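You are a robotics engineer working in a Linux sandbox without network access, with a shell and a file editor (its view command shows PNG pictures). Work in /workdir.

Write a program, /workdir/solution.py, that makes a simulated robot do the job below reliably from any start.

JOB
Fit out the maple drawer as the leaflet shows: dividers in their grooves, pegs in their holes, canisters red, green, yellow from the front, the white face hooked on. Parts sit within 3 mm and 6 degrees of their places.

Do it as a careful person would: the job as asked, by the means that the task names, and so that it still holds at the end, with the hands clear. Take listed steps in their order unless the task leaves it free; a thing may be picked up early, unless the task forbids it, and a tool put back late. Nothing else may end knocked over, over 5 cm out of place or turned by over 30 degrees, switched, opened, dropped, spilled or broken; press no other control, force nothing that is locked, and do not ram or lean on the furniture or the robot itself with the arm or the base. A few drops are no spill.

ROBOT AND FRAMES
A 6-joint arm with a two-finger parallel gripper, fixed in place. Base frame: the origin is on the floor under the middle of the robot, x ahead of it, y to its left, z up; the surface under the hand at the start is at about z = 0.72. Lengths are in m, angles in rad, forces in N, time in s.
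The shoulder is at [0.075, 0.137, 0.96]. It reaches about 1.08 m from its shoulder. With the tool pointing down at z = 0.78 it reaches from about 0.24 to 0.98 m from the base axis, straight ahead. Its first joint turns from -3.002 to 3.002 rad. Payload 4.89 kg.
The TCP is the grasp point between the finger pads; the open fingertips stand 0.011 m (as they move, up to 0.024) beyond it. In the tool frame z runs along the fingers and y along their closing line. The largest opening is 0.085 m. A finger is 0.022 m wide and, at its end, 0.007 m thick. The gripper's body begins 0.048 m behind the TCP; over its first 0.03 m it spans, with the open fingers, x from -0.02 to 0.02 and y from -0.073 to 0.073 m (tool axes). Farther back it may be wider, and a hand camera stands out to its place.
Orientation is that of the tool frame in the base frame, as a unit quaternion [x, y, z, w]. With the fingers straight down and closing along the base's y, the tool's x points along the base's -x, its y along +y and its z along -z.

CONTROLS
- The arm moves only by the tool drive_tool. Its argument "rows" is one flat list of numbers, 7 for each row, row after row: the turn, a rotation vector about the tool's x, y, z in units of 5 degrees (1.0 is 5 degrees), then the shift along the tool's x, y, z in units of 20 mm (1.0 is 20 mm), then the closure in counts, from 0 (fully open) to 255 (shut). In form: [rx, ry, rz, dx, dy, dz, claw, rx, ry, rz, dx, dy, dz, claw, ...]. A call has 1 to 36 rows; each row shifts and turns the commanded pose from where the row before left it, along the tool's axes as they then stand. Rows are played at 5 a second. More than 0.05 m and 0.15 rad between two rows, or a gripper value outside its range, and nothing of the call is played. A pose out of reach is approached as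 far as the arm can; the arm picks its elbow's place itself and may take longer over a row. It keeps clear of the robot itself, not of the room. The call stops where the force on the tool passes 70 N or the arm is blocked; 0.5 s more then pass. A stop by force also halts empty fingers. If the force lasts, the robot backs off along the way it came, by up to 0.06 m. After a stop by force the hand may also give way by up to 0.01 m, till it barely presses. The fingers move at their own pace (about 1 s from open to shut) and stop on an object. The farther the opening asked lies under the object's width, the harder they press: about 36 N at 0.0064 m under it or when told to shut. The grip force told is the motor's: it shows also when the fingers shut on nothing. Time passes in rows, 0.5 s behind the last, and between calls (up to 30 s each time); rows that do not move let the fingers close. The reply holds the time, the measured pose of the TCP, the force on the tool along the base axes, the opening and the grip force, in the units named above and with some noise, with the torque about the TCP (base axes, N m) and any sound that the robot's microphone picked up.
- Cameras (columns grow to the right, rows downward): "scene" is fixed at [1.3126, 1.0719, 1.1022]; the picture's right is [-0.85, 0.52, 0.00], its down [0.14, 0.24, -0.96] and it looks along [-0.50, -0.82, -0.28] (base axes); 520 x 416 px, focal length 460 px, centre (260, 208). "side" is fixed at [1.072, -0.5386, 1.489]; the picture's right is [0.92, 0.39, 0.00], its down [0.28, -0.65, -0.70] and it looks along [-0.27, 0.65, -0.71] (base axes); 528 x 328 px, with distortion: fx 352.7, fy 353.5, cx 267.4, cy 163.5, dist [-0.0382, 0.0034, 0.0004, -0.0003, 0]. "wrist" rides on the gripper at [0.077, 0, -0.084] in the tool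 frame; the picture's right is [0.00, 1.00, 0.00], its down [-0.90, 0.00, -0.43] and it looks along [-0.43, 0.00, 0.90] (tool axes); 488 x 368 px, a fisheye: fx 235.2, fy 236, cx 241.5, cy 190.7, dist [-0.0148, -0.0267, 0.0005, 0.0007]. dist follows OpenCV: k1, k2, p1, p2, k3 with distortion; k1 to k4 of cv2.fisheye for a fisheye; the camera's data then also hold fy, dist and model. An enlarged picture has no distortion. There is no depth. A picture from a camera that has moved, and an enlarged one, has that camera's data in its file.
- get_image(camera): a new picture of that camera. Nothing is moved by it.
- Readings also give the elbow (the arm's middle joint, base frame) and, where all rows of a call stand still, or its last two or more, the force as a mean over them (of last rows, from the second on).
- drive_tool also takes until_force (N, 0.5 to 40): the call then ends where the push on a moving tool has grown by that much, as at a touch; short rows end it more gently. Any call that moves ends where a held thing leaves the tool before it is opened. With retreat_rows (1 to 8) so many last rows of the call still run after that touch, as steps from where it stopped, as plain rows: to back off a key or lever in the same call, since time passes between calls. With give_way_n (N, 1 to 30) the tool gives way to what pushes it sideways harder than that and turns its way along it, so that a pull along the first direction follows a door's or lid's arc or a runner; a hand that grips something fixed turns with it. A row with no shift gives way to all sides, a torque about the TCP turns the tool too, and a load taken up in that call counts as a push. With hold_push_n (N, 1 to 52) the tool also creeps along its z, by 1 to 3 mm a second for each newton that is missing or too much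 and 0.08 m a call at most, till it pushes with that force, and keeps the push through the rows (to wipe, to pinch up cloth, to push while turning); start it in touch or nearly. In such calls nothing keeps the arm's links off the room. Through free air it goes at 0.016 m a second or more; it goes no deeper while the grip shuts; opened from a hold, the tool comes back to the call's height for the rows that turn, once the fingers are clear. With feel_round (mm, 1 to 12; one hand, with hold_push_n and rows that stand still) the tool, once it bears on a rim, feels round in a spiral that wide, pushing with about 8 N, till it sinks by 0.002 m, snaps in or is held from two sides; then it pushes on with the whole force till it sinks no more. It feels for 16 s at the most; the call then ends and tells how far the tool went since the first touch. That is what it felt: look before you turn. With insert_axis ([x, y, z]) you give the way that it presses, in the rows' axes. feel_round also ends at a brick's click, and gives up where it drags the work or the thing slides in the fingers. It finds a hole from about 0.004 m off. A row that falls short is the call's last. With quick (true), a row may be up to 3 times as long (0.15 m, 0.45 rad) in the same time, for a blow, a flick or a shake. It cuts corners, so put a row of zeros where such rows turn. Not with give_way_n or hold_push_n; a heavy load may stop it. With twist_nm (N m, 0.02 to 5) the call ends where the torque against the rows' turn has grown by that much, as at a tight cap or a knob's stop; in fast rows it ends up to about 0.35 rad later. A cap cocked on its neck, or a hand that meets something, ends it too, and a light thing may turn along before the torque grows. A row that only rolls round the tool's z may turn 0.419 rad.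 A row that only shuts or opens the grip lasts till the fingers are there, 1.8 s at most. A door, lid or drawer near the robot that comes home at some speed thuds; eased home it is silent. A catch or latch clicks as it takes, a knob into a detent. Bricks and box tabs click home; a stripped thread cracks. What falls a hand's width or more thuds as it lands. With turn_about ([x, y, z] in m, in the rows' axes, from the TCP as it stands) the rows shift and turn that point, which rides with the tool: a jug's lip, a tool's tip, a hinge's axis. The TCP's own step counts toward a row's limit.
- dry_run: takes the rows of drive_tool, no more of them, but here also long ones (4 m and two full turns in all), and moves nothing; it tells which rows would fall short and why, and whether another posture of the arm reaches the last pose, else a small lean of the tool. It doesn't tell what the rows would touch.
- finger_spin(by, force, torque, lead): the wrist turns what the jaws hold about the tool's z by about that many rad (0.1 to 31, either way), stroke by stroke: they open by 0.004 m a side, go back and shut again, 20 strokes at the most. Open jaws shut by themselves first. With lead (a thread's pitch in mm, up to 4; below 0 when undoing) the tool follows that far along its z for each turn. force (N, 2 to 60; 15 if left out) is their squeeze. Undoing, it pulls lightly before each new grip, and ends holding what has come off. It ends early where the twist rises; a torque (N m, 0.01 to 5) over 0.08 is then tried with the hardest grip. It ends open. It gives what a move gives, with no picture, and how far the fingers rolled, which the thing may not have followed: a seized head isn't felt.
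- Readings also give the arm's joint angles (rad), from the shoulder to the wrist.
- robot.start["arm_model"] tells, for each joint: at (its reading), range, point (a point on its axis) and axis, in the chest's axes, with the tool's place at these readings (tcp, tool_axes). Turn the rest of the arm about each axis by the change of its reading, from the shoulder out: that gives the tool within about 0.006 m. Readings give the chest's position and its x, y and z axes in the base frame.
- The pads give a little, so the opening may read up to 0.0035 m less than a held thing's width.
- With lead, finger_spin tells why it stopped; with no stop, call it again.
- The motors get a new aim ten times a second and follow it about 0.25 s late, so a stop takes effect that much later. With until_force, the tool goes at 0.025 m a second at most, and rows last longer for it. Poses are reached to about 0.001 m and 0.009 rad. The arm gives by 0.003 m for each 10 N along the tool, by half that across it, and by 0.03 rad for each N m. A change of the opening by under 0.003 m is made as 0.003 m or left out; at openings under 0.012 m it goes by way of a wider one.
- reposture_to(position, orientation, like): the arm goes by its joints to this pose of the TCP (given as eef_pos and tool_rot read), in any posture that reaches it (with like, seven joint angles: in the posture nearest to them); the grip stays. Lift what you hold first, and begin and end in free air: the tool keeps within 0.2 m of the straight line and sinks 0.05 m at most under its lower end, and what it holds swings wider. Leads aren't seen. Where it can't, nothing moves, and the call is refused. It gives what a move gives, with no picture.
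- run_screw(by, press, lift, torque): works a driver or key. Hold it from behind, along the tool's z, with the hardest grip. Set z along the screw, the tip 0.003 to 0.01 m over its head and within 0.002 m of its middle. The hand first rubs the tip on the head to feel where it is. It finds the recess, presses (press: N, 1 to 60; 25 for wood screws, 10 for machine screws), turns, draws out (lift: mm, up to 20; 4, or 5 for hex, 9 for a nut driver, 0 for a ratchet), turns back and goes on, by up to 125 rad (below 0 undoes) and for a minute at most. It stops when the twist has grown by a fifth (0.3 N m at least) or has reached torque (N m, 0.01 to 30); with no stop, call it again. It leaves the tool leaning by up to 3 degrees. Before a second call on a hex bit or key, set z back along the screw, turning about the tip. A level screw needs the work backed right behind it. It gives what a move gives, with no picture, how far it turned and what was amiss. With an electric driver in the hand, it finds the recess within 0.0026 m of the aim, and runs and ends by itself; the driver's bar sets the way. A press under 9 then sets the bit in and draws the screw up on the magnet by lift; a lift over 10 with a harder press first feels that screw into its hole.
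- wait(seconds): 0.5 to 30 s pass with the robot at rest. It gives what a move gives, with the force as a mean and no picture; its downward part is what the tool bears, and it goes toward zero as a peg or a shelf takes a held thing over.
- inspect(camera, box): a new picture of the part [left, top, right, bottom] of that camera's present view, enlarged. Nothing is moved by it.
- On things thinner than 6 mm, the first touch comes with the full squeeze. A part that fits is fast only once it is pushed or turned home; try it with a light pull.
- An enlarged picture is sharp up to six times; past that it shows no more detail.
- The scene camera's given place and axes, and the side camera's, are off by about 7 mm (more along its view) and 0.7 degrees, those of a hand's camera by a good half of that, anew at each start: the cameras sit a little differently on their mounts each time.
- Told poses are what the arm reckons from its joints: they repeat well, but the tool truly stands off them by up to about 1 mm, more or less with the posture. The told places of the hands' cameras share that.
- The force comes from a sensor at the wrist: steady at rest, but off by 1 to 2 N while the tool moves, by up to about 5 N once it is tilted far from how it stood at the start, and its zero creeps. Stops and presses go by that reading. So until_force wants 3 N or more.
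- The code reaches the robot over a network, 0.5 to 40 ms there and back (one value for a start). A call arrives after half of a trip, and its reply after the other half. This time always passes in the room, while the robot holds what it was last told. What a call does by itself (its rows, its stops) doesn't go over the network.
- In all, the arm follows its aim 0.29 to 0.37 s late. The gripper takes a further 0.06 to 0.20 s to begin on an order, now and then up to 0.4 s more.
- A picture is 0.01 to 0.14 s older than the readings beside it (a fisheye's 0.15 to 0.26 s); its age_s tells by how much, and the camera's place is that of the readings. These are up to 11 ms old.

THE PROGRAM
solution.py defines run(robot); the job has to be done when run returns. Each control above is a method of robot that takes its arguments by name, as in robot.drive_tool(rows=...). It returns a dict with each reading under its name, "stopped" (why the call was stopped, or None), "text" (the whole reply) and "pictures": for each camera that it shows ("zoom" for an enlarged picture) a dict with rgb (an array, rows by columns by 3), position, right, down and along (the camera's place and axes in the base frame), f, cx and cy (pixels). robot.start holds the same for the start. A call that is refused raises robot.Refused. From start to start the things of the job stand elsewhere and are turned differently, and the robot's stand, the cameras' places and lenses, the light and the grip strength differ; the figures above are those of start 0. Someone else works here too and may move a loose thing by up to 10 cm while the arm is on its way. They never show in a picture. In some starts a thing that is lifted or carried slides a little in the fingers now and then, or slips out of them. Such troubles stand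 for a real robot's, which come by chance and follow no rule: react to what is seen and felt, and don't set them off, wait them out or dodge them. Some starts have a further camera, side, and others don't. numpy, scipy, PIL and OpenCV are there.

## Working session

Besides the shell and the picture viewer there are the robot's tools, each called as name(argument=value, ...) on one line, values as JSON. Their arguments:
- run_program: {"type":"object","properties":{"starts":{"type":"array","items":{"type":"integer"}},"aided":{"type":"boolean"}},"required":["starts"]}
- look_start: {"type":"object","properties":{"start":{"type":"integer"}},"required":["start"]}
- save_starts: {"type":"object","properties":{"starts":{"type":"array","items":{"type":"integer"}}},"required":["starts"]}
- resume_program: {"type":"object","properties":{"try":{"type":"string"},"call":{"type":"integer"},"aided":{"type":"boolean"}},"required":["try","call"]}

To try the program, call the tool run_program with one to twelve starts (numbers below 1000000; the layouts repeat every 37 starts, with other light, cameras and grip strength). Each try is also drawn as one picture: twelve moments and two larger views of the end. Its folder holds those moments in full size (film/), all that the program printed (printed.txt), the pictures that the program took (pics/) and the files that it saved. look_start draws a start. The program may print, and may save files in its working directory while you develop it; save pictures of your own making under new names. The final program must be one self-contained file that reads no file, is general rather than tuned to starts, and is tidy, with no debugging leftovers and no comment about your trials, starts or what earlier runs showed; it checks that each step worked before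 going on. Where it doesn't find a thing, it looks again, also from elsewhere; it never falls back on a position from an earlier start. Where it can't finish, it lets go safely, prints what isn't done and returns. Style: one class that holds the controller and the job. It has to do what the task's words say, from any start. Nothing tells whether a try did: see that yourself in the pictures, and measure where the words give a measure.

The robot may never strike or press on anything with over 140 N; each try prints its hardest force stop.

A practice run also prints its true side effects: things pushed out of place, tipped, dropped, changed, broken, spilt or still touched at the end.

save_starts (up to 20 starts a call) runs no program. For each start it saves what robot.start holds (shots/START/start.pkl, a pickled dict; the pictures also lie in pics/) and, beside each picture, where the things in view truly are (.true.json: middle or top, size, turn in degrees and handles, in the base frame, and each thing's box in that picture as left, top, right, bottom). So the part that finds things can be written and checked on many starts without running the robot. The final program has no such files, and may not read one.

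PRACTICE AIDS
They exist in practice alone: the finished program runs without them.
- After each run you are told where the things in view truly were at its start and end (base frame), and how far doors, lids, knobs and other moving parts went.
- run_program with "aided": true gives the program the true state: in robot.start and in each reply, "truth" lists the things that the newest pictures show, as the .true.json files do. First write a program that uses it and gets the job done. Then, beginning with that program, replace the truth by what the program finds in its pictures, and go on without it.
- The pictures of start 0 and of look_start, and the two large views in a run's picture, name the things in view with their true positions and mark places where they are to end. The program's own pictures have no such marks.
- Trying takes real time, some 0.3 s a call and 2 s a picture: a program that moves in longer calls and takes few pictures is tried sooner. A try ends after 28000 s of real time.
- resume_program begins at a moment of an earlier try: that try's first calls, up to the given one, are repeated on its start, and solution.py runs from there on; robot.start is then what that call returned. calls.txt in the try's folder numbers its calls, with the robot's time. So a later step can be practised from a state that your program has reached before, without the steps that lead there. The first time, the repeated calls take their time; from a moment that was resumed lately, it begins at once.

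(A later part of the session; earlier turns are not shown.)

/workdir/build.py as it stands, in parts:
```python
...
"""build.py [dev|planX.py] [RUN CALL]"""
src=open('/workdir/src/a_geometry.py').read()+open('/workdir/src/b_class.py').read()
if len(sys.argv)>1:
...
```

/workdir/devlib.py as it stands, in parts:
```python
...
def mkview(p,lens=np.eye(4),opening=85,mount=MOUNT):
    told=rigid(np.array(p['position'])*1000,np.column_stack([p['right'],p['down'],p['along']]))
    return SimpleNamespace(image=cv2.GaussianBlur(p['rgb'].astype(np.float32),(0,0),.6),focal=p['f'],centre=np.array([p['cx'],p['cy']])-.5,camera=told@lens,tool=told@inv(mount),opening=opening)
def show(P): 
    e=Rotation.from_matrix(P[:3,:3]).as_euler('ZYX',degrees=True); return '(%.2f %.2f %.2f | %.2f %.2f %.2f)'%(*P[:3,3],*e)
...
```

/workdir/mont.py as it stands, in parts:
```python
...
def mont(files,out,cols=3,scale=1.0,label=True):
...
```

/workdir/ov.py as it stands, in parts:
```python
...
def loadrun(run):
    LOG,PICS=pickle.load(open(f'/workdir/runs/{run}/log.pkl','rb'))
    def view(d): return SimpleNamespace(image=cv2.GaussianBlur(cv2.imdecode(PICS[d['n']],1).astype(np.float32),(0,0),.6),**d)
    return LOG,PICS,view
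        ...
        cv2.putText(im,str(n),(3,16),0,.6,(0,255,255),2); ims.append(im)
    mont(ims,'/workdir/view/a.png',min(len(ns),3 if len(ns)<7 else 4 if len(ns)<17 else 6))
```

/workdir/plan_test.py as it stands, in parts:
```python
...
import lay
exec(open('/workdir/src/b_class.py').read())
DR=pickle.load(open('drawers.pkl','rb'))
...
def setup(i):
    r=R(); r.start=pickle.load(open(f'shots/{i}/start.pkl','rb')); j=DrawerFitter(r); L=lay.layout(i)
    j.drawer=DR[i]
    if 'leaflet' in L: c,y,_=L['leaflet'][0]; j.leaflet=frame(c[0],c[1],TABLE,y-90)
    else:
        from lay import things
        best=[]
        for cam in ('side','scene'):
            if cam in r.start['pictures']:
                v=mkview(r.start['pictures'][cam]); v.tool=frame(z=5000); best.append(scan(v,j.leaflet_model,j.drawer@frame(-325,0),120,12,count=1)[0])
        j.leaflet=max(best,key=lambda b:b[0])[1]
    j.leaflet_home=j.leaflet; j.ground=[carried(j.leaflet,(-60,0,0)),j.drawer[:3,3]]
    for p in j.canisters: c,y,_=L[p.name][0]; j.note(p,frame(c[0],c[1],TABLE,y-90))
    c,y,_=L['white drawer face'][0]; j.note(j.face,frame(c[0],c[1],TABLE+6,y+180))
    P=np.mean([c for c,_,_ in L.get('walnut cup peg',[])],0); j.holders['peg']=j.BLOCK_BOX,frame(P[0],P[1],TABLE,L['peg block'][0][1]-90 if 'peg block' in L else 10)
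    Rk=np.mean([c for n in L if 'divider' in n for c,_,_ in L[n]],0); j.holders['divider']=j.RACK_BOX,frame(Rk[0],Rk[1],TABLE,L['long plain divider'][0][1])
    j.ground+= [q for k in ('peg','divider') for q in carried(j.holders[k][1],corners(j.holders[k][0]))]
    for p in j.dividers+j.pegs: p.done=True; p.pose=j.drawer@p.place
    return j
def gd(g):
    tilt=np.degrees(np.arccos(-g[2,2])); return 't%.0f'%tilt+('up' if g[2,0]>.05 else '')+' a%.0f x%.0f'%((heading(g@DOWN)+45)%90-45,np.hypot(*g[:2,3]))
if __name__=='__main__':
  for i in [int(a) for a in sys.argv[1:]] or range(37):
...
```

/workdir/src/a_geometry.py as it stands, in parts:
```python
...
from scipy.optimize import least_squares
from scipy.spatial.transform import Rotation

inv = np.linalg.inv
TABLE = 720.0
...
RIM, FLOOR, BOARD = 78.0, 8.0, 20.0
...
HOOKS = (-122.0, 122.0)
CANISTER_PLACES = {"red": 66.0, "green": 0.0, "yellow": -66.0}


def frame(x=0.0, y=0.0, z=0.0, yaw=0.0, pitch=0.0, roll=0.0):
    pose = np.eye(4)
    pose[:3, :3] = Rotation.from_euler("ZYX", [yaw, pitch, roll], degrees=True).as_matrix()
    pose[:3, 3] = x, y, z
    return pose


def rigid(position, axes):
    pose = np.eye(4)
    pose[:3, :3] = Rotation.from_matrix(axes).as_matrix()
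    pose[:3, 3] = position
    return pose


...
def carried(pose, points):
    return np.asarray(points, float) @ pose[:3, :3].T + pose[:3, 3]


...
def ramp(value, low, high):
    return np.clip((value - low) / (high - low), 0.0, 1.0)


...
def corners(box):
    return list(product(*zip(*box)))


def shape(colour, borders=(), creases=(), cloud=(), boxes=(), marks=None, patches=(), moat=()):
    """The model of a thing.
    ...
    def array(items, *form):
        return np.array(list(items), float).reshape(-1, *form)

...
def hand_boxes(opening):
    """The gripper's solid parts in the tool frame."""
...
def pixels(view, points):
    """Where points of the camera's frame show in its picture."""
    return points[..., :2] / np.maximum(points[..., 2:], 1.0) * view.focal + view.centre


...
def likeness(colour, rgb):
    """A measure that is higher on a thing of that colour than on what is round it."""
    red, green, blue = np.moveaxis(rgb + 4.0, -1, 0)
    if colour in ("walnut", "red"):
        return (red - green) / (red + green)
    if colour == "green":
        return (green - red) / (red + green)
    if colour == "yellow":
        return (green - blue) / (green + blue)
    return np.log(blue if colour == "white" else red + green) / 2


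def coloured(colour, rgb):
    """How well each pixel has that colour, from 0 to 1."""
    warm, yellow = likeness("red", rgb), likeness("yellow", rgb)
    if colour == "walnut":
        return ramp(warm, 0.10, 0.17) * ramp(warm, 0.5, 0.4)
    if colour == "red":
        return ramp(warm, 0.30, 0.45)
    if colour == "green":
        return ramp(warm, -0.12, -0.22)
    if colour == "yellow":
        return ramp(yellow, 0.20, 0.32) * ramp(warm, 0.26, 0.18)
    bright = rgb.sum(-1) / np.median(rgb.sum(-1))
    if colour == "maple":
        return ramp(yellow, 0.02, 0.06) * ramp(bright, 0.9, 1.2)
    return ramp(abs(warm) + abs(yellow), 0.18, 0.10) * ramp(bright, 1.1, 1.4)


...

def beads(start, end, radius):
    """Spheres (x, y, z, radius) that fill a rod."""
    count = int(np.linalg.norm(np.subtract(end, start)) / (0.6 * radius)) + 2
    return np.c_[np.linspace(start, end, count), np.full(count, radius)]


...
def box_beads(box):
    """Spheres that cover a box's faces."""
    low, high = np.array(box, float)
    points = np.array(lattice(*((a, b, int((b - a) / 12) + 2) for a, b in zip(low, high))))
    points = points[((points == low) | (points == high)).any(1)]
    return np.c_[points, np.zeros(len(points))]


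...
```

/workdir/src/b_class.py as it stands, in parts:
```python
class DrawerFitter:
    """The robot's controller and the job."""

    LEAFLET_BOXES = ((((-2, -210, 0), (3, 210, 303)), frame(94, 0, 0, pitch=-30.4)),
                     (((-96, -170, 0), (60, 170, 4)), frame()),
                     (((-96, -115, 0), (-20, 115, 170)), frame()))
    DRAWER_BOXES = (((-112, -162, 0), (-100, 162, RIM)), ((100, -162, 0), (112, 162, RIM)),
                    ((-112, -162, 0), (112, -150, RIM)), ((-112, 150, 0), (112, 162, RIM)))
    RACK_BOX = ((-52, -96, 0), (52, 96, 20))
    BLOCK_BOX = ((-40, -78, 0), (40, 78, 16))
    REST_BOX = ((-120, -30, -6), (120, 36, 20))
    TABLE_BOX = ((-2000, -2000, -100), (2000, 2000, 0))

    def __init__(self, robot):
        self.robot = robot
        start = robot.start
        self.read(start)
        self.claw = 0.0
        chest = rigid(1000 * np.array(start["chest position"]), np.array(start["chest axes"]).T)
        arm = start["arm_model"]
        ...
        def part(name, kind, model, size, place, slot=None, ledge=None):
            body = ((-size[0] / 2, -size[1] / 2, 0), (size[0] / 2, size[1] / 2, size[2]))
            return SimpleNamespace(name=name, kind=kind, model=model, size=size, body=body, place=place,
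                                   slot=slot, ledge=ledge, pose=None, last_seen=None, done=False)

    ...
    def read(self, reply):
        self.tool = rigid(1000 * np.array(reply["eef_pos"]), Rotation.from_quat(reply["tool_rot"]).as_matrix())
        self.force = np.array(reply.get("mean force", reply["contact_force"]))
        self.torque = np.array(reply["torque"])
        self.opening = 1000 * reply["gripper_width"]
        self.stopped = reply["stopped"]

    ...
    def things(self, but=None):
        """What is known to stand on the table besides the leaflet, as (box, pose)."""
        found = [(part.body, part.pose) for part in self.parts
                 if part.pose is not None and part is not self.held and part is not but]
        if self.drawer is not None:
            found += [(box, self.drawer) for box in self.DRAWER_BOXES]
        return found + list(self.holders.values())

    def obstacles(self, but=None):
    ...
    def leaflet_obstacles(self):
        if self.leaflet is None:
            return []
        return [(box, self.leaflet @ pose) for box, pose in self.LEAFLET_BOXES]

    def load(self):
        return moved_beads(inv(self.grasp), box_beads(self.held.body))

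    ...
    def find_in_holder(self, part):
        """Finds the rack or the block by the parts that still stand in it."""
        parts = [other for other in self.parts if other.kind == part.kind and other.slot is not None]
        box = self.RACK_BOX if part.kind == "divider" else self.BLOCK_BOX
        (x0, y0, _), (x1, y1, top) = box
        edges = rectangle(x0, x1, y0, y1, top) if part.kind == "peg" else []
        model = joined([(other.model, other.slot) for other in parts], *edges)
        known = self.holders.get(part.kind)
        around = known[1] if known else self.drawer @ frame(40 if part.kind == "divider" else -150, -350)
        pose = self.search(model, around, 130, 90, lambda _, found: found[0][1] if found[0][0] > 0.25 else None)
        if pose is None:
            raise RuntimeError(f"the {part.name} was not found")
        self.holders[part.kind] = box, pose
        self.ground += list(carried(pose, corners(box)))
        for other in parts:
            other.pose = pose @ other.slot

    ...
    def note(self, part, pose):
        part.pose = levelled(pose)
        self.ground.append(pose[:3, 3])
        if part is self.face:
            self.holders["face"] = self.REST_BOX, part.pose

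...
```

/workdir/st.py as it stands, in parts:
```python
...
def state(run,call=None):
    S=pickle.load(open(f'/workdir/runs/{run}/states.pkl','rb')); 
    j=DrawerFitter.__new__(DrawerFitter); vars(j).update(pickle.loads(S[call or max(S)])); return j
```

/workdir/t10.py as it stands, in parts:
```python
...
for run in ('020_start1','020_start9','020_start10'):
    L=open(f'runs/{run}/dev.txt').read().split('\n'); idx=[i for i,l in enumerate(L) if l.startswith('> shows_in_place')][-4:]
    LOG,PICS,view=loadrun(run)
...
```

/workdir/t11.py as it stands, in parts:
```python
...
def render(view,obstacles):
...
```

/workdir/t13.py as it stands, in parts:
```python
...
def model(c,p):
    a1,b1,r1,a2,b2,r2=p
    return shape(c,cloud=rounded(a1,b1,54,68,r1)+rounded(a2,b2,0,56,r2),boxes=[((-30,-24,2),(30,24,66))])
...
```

```bash
cd /workdir && python3 - <<'EOF'
p='src/a_geometry.py'; s=open(p).read()
def rep(a,b):
    global s
    assert s.count(a)==1,(s.count(a),a); s=s.replace(a,b)
rep('''    if colour in ("walnut", "red"):
        return (red - green) / (red + green)
''','''    if colour == "walnut":
        return (np.log(red / green) - 0.3 * np.log(green / blue)) / 2
    if colour == "red":
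        return (red - green) / (red + green)
''')
rep('''def beads(start, end, radius):''','''def render(view, solids):
    """For each pixel, the depth of the nearest of the (box, pose) pairs and a number for its side."""
    size = view.image.shape[:2]
    flat = (np.indices(size)[::-1].reshape(2, -1).T - view.centre) / view.focal
    rays = np.c_[flat, np.ones(len(flat))].T.astype(np.float32)
    depth, sides = np.full(len(flat), 5000.0), np.full(len(flat), -1)
    for number, (box, pose) in enumerate(solids):
        local = (inv(pose) @ view.camera).astype(np.float32)
        ends = (np.array(box, np.float32) - local[:3, 3])[..., None] / (local[:3, :3] @ rays + 1e-9)
        entries = np.minimum(*ends)
        enter = entries.max(0)
        hit = (enter < np.maximum(*ends).min(0)) & (enter > 0) & (enter < depth)
        depth[hit], sides[hit] = enter[hit], 3 * number + entries[:, hit].argmax(0)
    return depth.reshape(size), sides.reshape(size)


def strange_colour(view, colour, plain, others):
    """Votes from -1 to 1 on whether pixels have more of a colour than the surface that should show there.

    There are no votes on the others, which may have that colour themselves.
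    """
    hand = [(box, view.tool) for box in hand_boxes(view.opening)]
    depth, sides = render(view, plain + [(np.add(box, [[-2], [2]]), pose) for box, pose in others + hand])
    like, votes = cv2.GaussianBlur(likeness(colour, view.image), (0, 0), 1.0), np.zeros(depth.shape)
    for side in np.unique(sides[(sides >= 0) & (sides < 3 * len(plain))]):
        surface = sides == side
        votes[surface] = 2 * ramp(like[surface] - np.median(like[surface]), *EXCESS[colour]) - 1
    return depth, votes


def hunt(views, model, around, reach, plain, others, count=6):
    """The likeliest poses of a thing that may lie any way up within reach of a point, best first.

    Each picture votes on where in space its colour is. Poses are drawn there at
    random, and improved till the thing is full of that colour with none round it.
    """
    low, high = model.cloud.min(0), model.cloud.max(0)
    middle, cell, random = (low + high) / 2, 3.0, np.random.default_rng(0)
    half = reach + np.linalg.norm(high - middle)
    origin = np.array([around[0] - half, around[1] - half, TABLE - cell])
    size = (np.array([2 * half, 2 * half, 170]) / cell).astype(int)
    cells = origin + cell * (np.indices(size).reshape(3, -1).T + 0.5)
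    support = np.zeros(len(cells))
    for view in views:
        depth, votes = strange_colour(view, model.colour, plain, others)
        seen = carried(inv(view.camera), cells)
        places = pixels(view, seen).round().astype(int)
        shown = np.flatnonzero(((places >= 0) & (places < depth.shape[::-1])).all(1))
        columns, rows = places[shown].T
        support[shown] += np.minimum(votes, 2 * votes)[rows, columns] * (seen[shown, 2] < depth[rows, columns]) / len(views)
    volume = np.pad(support.reshape(size), 1)
    inside, outside = (random.permutation(box_beads((low - margin, high + margin))[:, :3])[:100] - middle
                       for margin in (-2.5, 5))

    def scores(centres, turns):
        def values(points):
            spots = centres[:, None] + np.einsum("nij,kj->nki", turns.as_matrix(), points)
            return volume[tuple(np.moveaxis(np.clip(((spots - origin) / cell + 1).astype(int), 0, size + 1), -1, 0))]

        return values(inside).mean(1) - 0.7 * np.maximum(values(outside), 0).mean(1)

    odds = np.maximum(support, 0) ** 3 * (np.hypot(*(cells[:, :2] - around[:2]).T) < reach) + 1e-12
    centres, turns = random.choice(cells, 24000, p=odds / odds.sum()), Rotation.random(24000, random)
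    best = scores(centres, turns)
    for step in np.geomspace(10, 0.8, 60):
        keep = np.argsort(-best)[:max(int(120 * step), 300)]
        centres, turns, best = centres[keep], turns[keep], best[keep]
        for _ in range(3):
            sizes = step * random.random((len(keep), 1))
            moved = centres + turns.apply(sizes * random.normal(size=centres.shape) * np.cbrt((high - low) / 30))
            levers = np.sqrt(((high - middle) ** 2).sum() - (high - middle) ** 2)
            turned = turns * Rotation.from_rotvec(sizes * random.normal(size=centres.shape) / levers)
            tried = scores(moved, turned)
            better = (tried > best)[:, None]
            centres, best = np.where(better, moved, centres), np.maximum(tried, best)
            turns = Rotation.from_quat(np.where(better, turned.as_quat(), turns.as_quat()))
    found, extents = [], np.einsum("nij,j,nkj->nik", turns.as_matrix(), high - middle, turns.as_matrix())
    while len(found) < count and best.max() > -9:
        first = best.argmax()
        found.append((float(best[first]), rigid(centres[first], turns[first].as_matrix()) @ frame(*-middle)))
        best[np.linalg.norm(centres - centres[first], axis=1) + abs(extents - extents[first]).max((1, 2)) < 14] = -9
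    return found


def beads(start, end, radius):''')
rep('''CANISTER_PLACES = {"red": 66.0, "green": 0.0, "yellow": -66.0}
''','''CANISTER_PLACES = {"red": 66.0, "green": 0.0, "yellow": -66.0}

# By how much a thing's likeness to its colour exceeds that of the table or the drawer: unsure, and sure.
EXCESS = {"walnut": (0.015, 0.06), "red": (0.1, 0.3), "green": (0.06, 0.16), "yellow": (0.08, 0.22),
          "white": (0.04, 0.16)}
''')
open(p,'w').write(s)
p='src/b_class.py'; s=open(p).read()
rep('''                    ((-112, -162, 0), (112, -150, RIM)), ((-112, 150, 0), (112, 162, RIM)))
    RACK_BOX = ((-52, -96, 0), (52, 96, 20))
    BLOCK_BOX = ((-40, -78, 0), (40, 78, 16))
    REST_BOX = ((-120, -30, -6), (120, 36, 20))
''','''                    ((-112, -162, 0), (112, -150, RIM)), ((-112, 150, 0), (112, 162, RIM)),
                    ((-100, -150, 0), (100, 42, FLOOR)), ((-100, 42, 0), (100, 150, BOARD)))
    HOLDER_BOXES = {"divider": (((-52, -96, 0), (52, 96, 6)), ((-52, -96, 0), (-39, 96, 20)), ((39, -96, 0), (52, 96, 20))),
                    "peg": (((-40, -78, 0), (40, 78, 16)),),
                    "face": (((-120, -30, -6), (120, 36, 20)),)}
''')
rep('''        found = [(part.body, part.pose) for part in self.parts
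                 if part.pose is not None and part is not self.held and part is not but]
        if self.drawer is not None:
            found += [(box, self.drawer) for box in self.DRAWER_BOXES]
        return found + list(self.holders.values())
''','''        return self.loose_things(but) + self.fixtures()

    def loose_things(self, but):
        return [(part.body, part.pose) for part in self.parts
                if part.pose is not None and part is not self.held and part is not but]

    def fixtures(self):
        found = [(box, pose) for kind, pose in self.holders.items() for box in self.HOLDER_BOXES[kind]]
        return found + [(box, self.drawer) for box in self.DRAWER_BOXES if self.drawer is not None]
''')
rep('''        box = self.RACK_BOX if part.kind == "divider" else self.BLOCK_BOX
        (x0, y0, _), (x1, y1, top) = box
''','''        box = (x0, y0, _), (x1, y1, top) = self.HOLDER_BOXES[part.kind][0]
''')
rep('''        known = self.holders.get(part.kind)
        around = known[1] if known else self.drawer @ frame(40 if part.kind == "divider" else -150, -350)
''','''        around = self.holders.get(part.kind, self.drawer @ frame(40 if part.kind == "divider" else -150, -350))
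''')
rep("self.holders[part.kind] = box, pose","self.holders[part.kind] = pose")
rep('self.holders["face"] = self.REST_BOX, part.pose','self.holders["face"] = part.pose')
open(p,'w').write(s)
s=open('plan_test.py').read().replace('j.BLOCK_BOX,','').replace('j.RACK_BOX,','').replace("carried(j.holders[k][1],corners(j.holders[k][0]))","carried(j.holders[k],corners(j.HOLDER_BOXES[k][0]))"); open('plan_test.py','w').write(s)
s=open('st.py').read().replace("return j","j.holders={k:v[1] if isinstance(v,tuple) else v for k,v in j.holders.items()}; return j"); open('st.py','w').write(s)
EOF
cat > t18.py <<'EOF'
from st import *
from ov import loadrun
def wire(im,v,box,P,col,k=1):
    C=np.array(corners(box),float); q=pixels(v,carried(inv(v.camera)@P,C))
    for i in range(8):
        for j in (1,2,4):
            if i&j==0: cv2.line(im,tuple(int(z*8) for z in (q[i]+.5)*k-.5),tuple(int(z*8) for z in (q[i|j]+.5)*k-.5),col,1,cv2.LINE_AA,3)
if __name__=='__main__':
  ims=[]
  for run in sys.argv[1:]:
    LOG,PICS,view=loadrun(run); j=state(run); p=[p for p in j.parts if p.last_seen is not None][0]
    import re
    txt=open(f'runs/{run}/dev.txt').read()
    vs=[]
    for n in sorted(PICS)[-4:]:
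        js=sorted(__import__('glob').glob(f'runs/{run}/pics/*zoom*.json'))[sorted(PICS).index(n)]; d=json.load(open(js)); d['rgb']=cv2.imdecode(PICS[n],1)
        vs.append(mkview(d,j.lens,mount=j.mount))
    plain=j.fixtures()+[(j.TABLE_BOX,frame(z=TABLE))]; others=j.loose_things(p)+j.leaflet_obstacles()
    t=time.time(); found=hunt(vs,p.model,p.last_seen[:3,3],200,plain,others); print(run,p.name,'%.1fs'%(time.time()-t))
    for s,P in found: print('   %.2f'%s,show(P))
    for v in vs[:3]:
        im=v.image.astype(np.uint8)[:,:,::-1].copy()
        for k,(s,P) in list(enumerate(found))[::-1][-3:]: wire(im,v,p.body,P,[(0,255,0),(0,200,255),(255,100,0)][k])
        ims.append(im)
    for v in vs[:2]:
        d,vo=strange_colour(v,p.model.colour,plain,others); ims.append(np.dstack([(vo*127+128).astype(np.uint8)]*3))
  mont([cv2.resize(i,(390,390),interpolation=cv2.INTER_AREA) for i in ims],'view/a.png',5)
EOF
ls runs/021_start22/pics | tail -4; python3 t18.py 021_start22 021_start25 020_start14 020_start19
```

```text
114_zoom.json
114_zoom.png
116_zoom.json
116_zoom.png
021_start22 back short divider 2.8s
   0.54 (786.12 90.09 772.68 | 76.17 0.21 178.45)
   0.54 (750.86 101.62 765.99 | 73.47 28.88 104.82)
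   0.54 (748.55 95.09 778.16 | 72.56 34.88 96.54)
   0.54 (755.29 83.67 768.42 | -91.36 0.48 -152.96)
   0.52 (784.38 92.61 788.12 | 75.07 25.94 173.41)
   0.52 (750.19 102.31 787.43 | 73.56 33.45 154.38)
021_start25 second plain divider 2.9s
   0.88 (791.70 -109.31 765.22 | 179.98 -2.42 175.52)
   0.80 (802.15 -108.15 720.45 | 179.96 0.02 -1.07)
   0.79 (783.03 -107.86 764.04 | 0.68 -4.31 -179.34)
   0.77 (784.44 -106.85 724.65 | -0.17 9.77 0.77)
   0.74 (793.00 -108.16 724.92 | -179.04 9.74 2.87)
   0.72 (772.56 -107.24 768.18 | 0.11 -1.33 178.31)
020_start14 white face 3.5s
   0.08 (690.67 428.72 684.53 | -24.61 -59.43 38.46)
   0.07 (723.10 420.22 692.87 | 154.69 72.34 -41.90)
   0.07 (705.88 444.16 661.72 | -73.70 -71.99 91.88)
   0.06 (695.36 419.29 671.55 | -27.23 -70.50 44.24)
   0.06 (910.62 392.57 865.78 | 48.47 66.17 33.03)
   0.06 (706.26 368.78 830.80 | -166.45 86.12 51.69)
020_start19 peg 5 2.0s
   0.95 (740.32 -205.65 728.47 | -179.96 -0.10 -0.70)
   0.78 (741.76 -207.08 792.18 | 72.13 1.40 -179.56)
```

View /workdir/view/a.png

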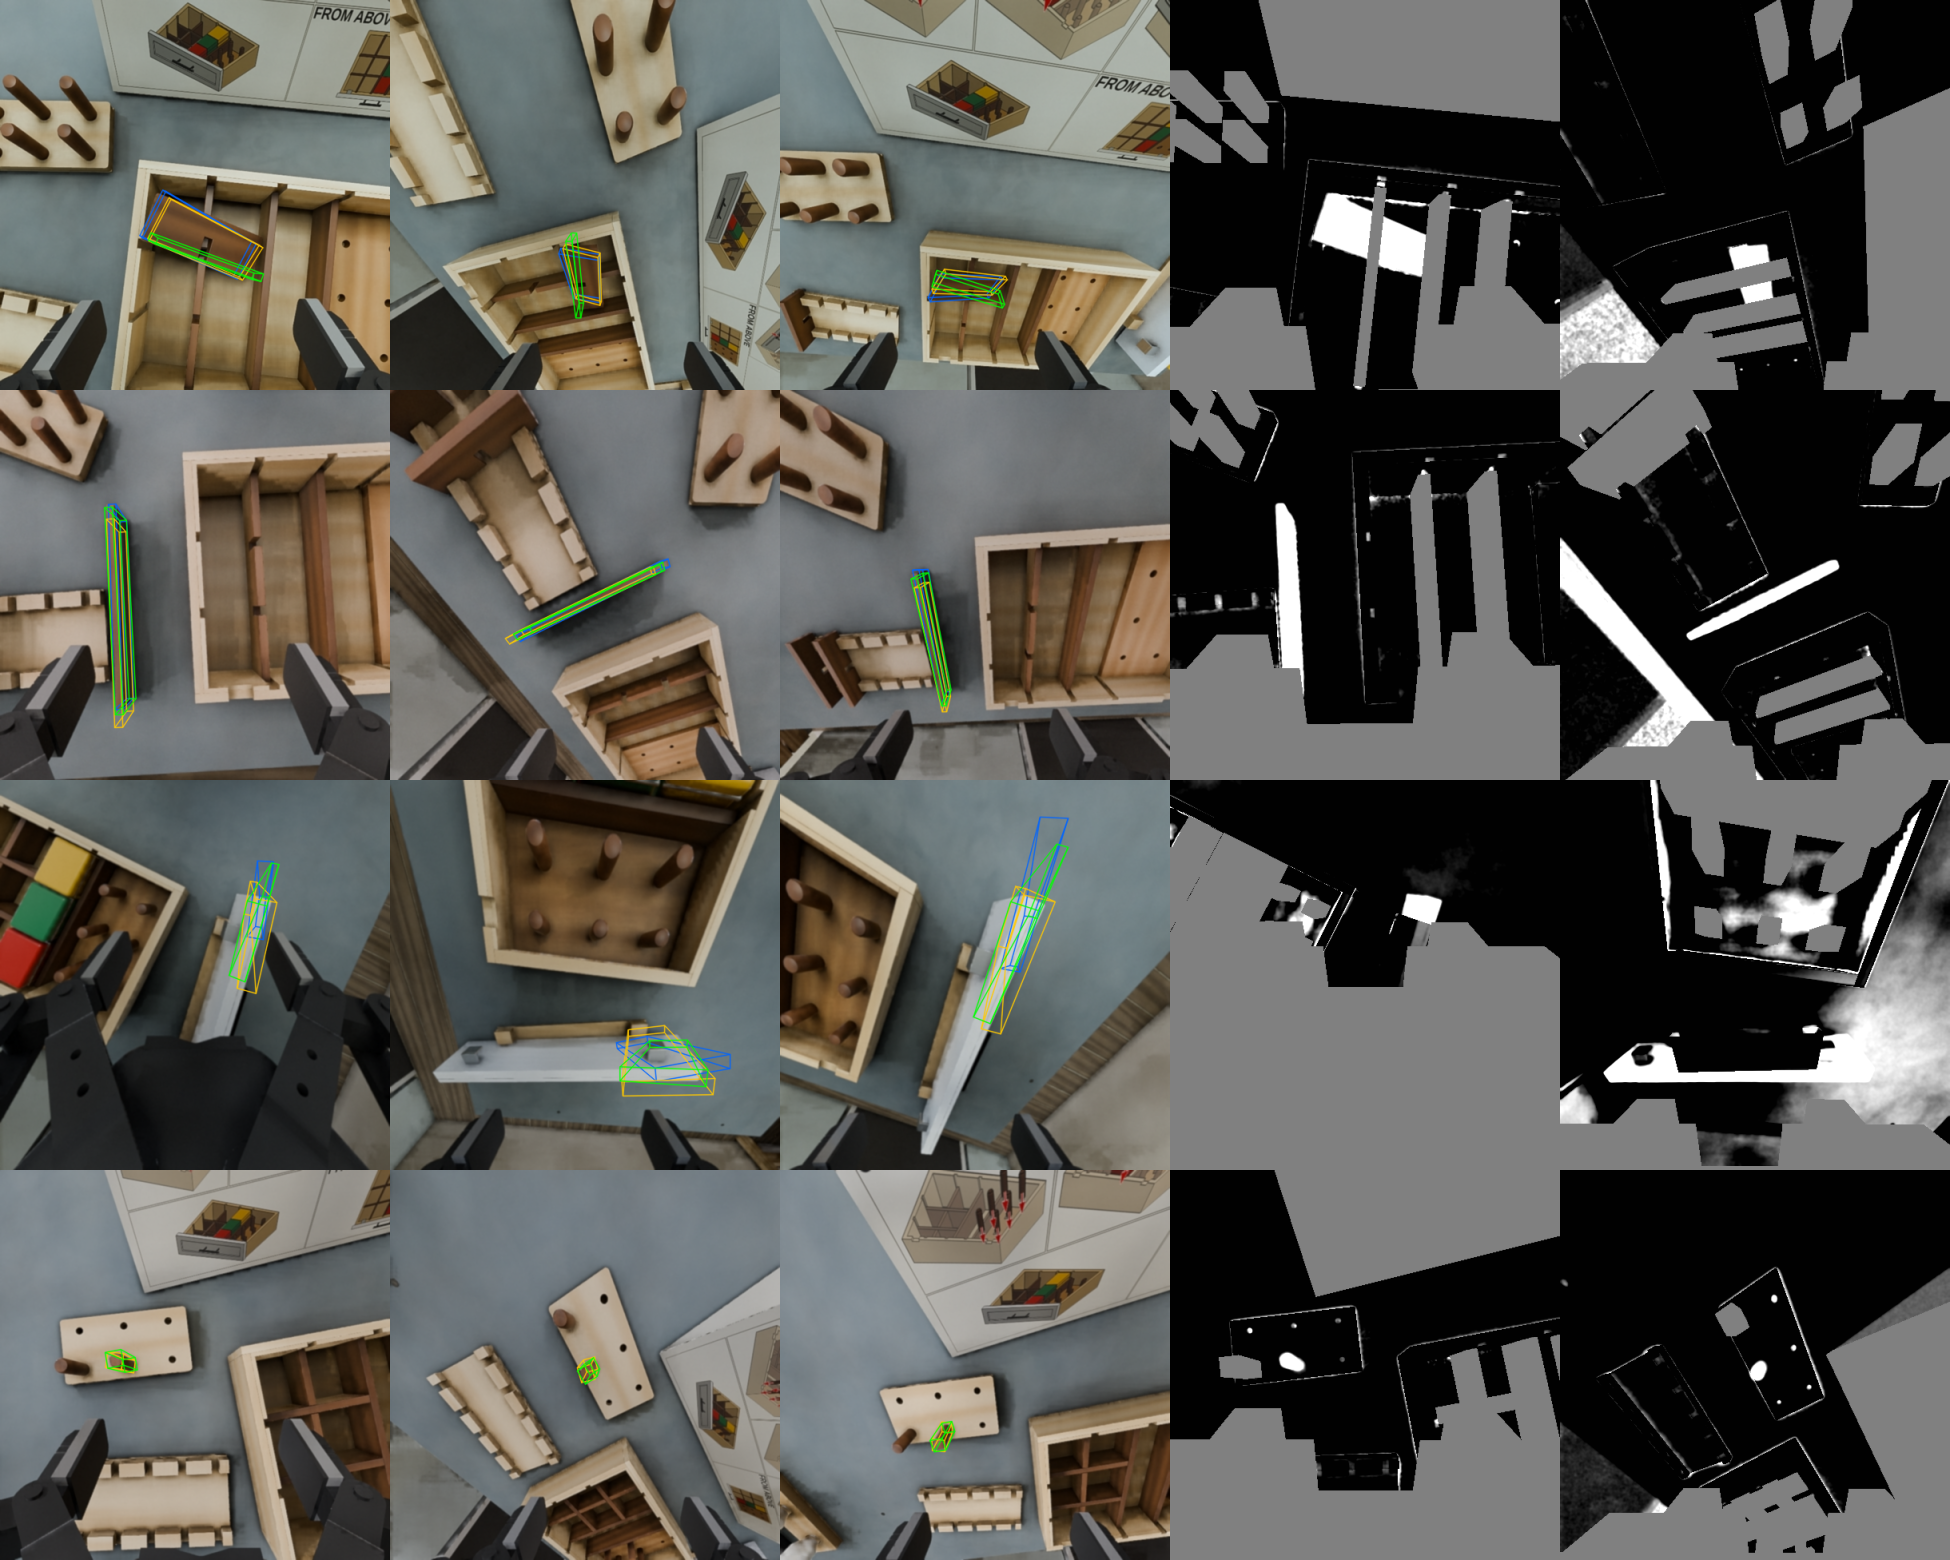

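```bash
cd /workdir && python3 - <<'EOF'
p='src/a_geometry.py'; s=open(p).read()
a=s.index('def strange_colour'); b=s.index('def beads(start')
s=s[:a]+'''def strange_colour(view, model, plain, others):
    """Votes from -1 to 1 on whether pixels have more of a thing's colour than the surface that should show there.

    There are none on the others, which may have that colour too, nor on patches too large to be the thing.
    """
    hand = [(box, view.tool) for box in hand_boxes(view.opening)]
    depth, sides = render(view, plain + [(np.add(box, [[-2], [2]]), pose) for box, pose in others + hand])
    like, votes = cv2.GaussianBlur(likeness(model.colour, view.image), (0, 0), 1.0), np.zeros(depth.shape)
    for side in np.unique(sides[(sides >= 0) & (sides < 3 * len(plain))]):
        surface = sides == side
        votes[surface] = 2 * ramp(like[surface] - np.percentile(like[surface], 40), *EXCESS[model.colour]) - 1
    _, patches = cv2.connectedComponents((votes > 0).astype(np.uint8))
    areas = np.bincount(patches.ravel(), (depth / view.focal).ravel() ** 2)
    votes[(patches > 0) & (areas[patches] > 1.5 * ConvexHull(model.cloud).area)] = 0
    return depth, votes


def skin(cloud, count, random):
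    """Points spread evenly over a convex hull, and the outward normals there."""
    hull = ConvexHull(cloud)
    facets = cloud[hull.simplices]
    areas = np.linalg.norm(np.cross(facets[:, 1] - facets[:, 0], facets[:, 2] - facets[:, 0]), axis=1)
    drawn = random.choice(len(areas), 20 * count, p=areas / areas.sum())
    points = np.einsum("ni,nij->nj", random.dirichlet((1, 1, 1), len(drawn)), facets[drawn])
    chosen, distances = [], np.full(len(points), np.inf)
    for _ in range(count):
        chosen.append(distances.argmax())
        distances = np.minimum(distances, np.linalg.norm(points - points[chosen[-1]], axis=1))
    return points[chosen], hull.equations[drawn[chosen], :3]


def hunt(views, model, around, reach, plain, others, count=5):
    """The likeliest poses of a thing that may lie any way up within reach of a point, best first.

    Poses are drawn at random where the pictures show its colour, and are then
    shaken and sifted till their outlines take in the most votes.
    """
    random = np.random.default_rng(0)
    maps = [(view, *strange_colour(view, model, plain, others)) for view in views]
    middle, half = (model.cloud.max(0) + model.cloud.min(0)) / 2, np.ptp(model.cloud, axis=0) / 2
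    points, normals = skin(model.cloud - middle, 160, random)
    levers = np.sqrt(half @ half - half ** 2)

    def votes_at(spots):
        for view, depth, votes in maps:
            seen = carried(inv(view.camera), spots)
            places = pixels(view, seen).round().astype(int)
            columns, rows = np.moveaxis(np.clip(places, 0, np.array(depth.shape[::-1]) - 1), -1, 0)
            shown = (columns == places[..., 0]) & (rows == places[..., 1]) & (seen[..., 2] < depth[rows, columns] + 3)
            yield view, votes[rows, columns] * shown

    def scores(centres, turns, number=None):
        axes = turns.as_matrix().transpose(0, 2, 1)
        spots, total = centres[:, None] + points[:number] @ axes, 0.0
        for view, votes in votes_at(spots):
            toward = turns.inv().apply(view.camera[:3, 3] - centres)
            facing = np.maximum(toward @ normals[:number].T / np.linalg.norm(toward, axis=1, keepdims=True), 0)
            total += 4 * (votes * facing).mean(1) / len(maps)
        return total - 0.02 * np.maximum(TABLE - 2 - spots[..., 2].min(1), 0)

    spots = random.uniform((-reach, -reach, 2), (reach, reach, 130), (300000, 3)) + (*around[:2], TABLE)
    odds = np.maximum(sum(votes for _, votes in votes_at(spots)), 0) ** 4 + 1e-9
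    centres, turns = random.choice(spots, 20000, p=odds / odds.sum()), Rotation.random(20000, random)
    keep = np.argsort(-scores(centres, turns, 40))[:800]
    centres, turns = centres[keep], turns[keep]
    best = scores(centres, turns)
    for step in np.geomspace(9, 1, 140):
        keep = np.argsort(-best)[:int(40 + 50 * step)]
        centres, turns, best = centres[keep], turns[keep], best[keep]
        shifts, spins = step * random.random((2, len(keep), 3)) ** 2 * random.choice((-1.5, 1.5), (2, len(keep), 3))
        moved, turned = centres + turns.apply(shifts * np.cbrt(half / 8)), turns * Rotation.from_rotvec(spins / levers)
        tried = scores(moved, turned)
        better = (tried > best)[:, None]
        centres, best = np.where(better, moved, centres), np.maximum(tried, best)
        turns = Rotation.from_quat(np.where(better, turned.as_quat(), turns.as_quat()))
    found, extents = [], np.einsum("nij,j,nkj->nik", turns.as_matrix(), half, turns.as_matrix())
    while len(found) < count and best.max() > 0:
        first = best.argmax()
        found.append((float(best[first]), rigid(centres[first], turns[first].as_matrix()) @ frame(*-middle)))
        best[np.linalg.norm(centres - centres[first], axis=1) + abs(extents - extents[first]).max((1, 2)) < 8] = 0
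    return found


'''+s[b:]
s=s.replace("from scipy.spatial.transform","from scipy.spatial import ConvexHull\nfrom scipy.spatial.transform").replace('"white": (0.04, 0.16)','"white": (0.06, 0.2)')
open(p,'w').write(s)
s=open('t18.py').read().replace("p.model.colour,plain","p.model,plain").replace("    plain=j.fixtures()","    if p is j.face: j.holders.pop('face')\n    plain=j.fixtures()"); open('t18.py','w').write(s)
EOF
python3 t18.py 021_start22 021_start25 020_start14 020_start15 021_start28
```

```text
021_start22 back short divider 1.8s
   1.10 (791.45 87.61 774.38 | -104.75 -21.14 111.51)
   1.09 (746.66 87.85 768.16 | 79.30 11.37 80.47)
   1.09 (749.05 85.66 762.45 | 76.22 19.05 77.24)
   1.09 (795.99 86.57 767.84 | -100.58 -14.03 109.85)
   1.08 (788.94 88.42 782.75 | -103.13 -19.65 111.46)
021_start25 second plain divider 1.8s
   0.70 (784.84 -106.43 718.93 | 1.07 -0.22 10.24)
   0.68 (791.58 -112.61 762.76 | 0.10 0.05 -172.71)
   0.66 (790.03 -112.39 767.88 | 1.05 -3.33 -171.09)
   0.66 (785.56 -104.76 723.97 | -0.03 3.46 6.71)
   0.63 (795.58 -110.82 768.59 | -0.59 3.35 -172.81)
020_start14 white face 2.1s
   0.40 (771.55 395.49 732.45 | -170.64 -0.74 8.26)
   0.39 (835.96 418.93 818.40 | 6.32 2.97 175.36)
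   0.39 (837.18 403.10 749.17 | -169.83 -7.56 4.38)
   0.39 (785.07 397.55 743.00 | -172.86 1.14 6.81)
   0.39 (763.81 408.92 825.21 | 10.59 3.86 168.27)
020_start15 red canister 1.8s
   0.75 (732.62 615.31 720.26 | -35.02 1.21 -3.66)
   0.69 (757.75 651.86 745.80 | 146.50 0.53 -85.17)
   0.67 (702.89 639.63 749.65 | -45.26 79.24 -11.81)
   0.65 (747.18 616.83 723.83 | 61.26 -3.85 -17.24)
   0.63 (710.56 644.64 745.73 | -135.92 7.77 -76.85)
021_start28 long notched divider 1.7s
   0.19 (972.15 -406.20 747.56 | 73.30 9.60 2.06)
   0.18 (950.63 -396.55 774.22 | -108.07 -17.78 -13.02)
   0.17 (966.37 -395.97 800.06 | -101.56 -13.61 176.94)
   0.17 (978.43 -408.70 731.64 | -91.62 1.92 -29.93)
   0.16 (949.47 -418.38 771.63 | 88.98 -8.97 22.20)
```

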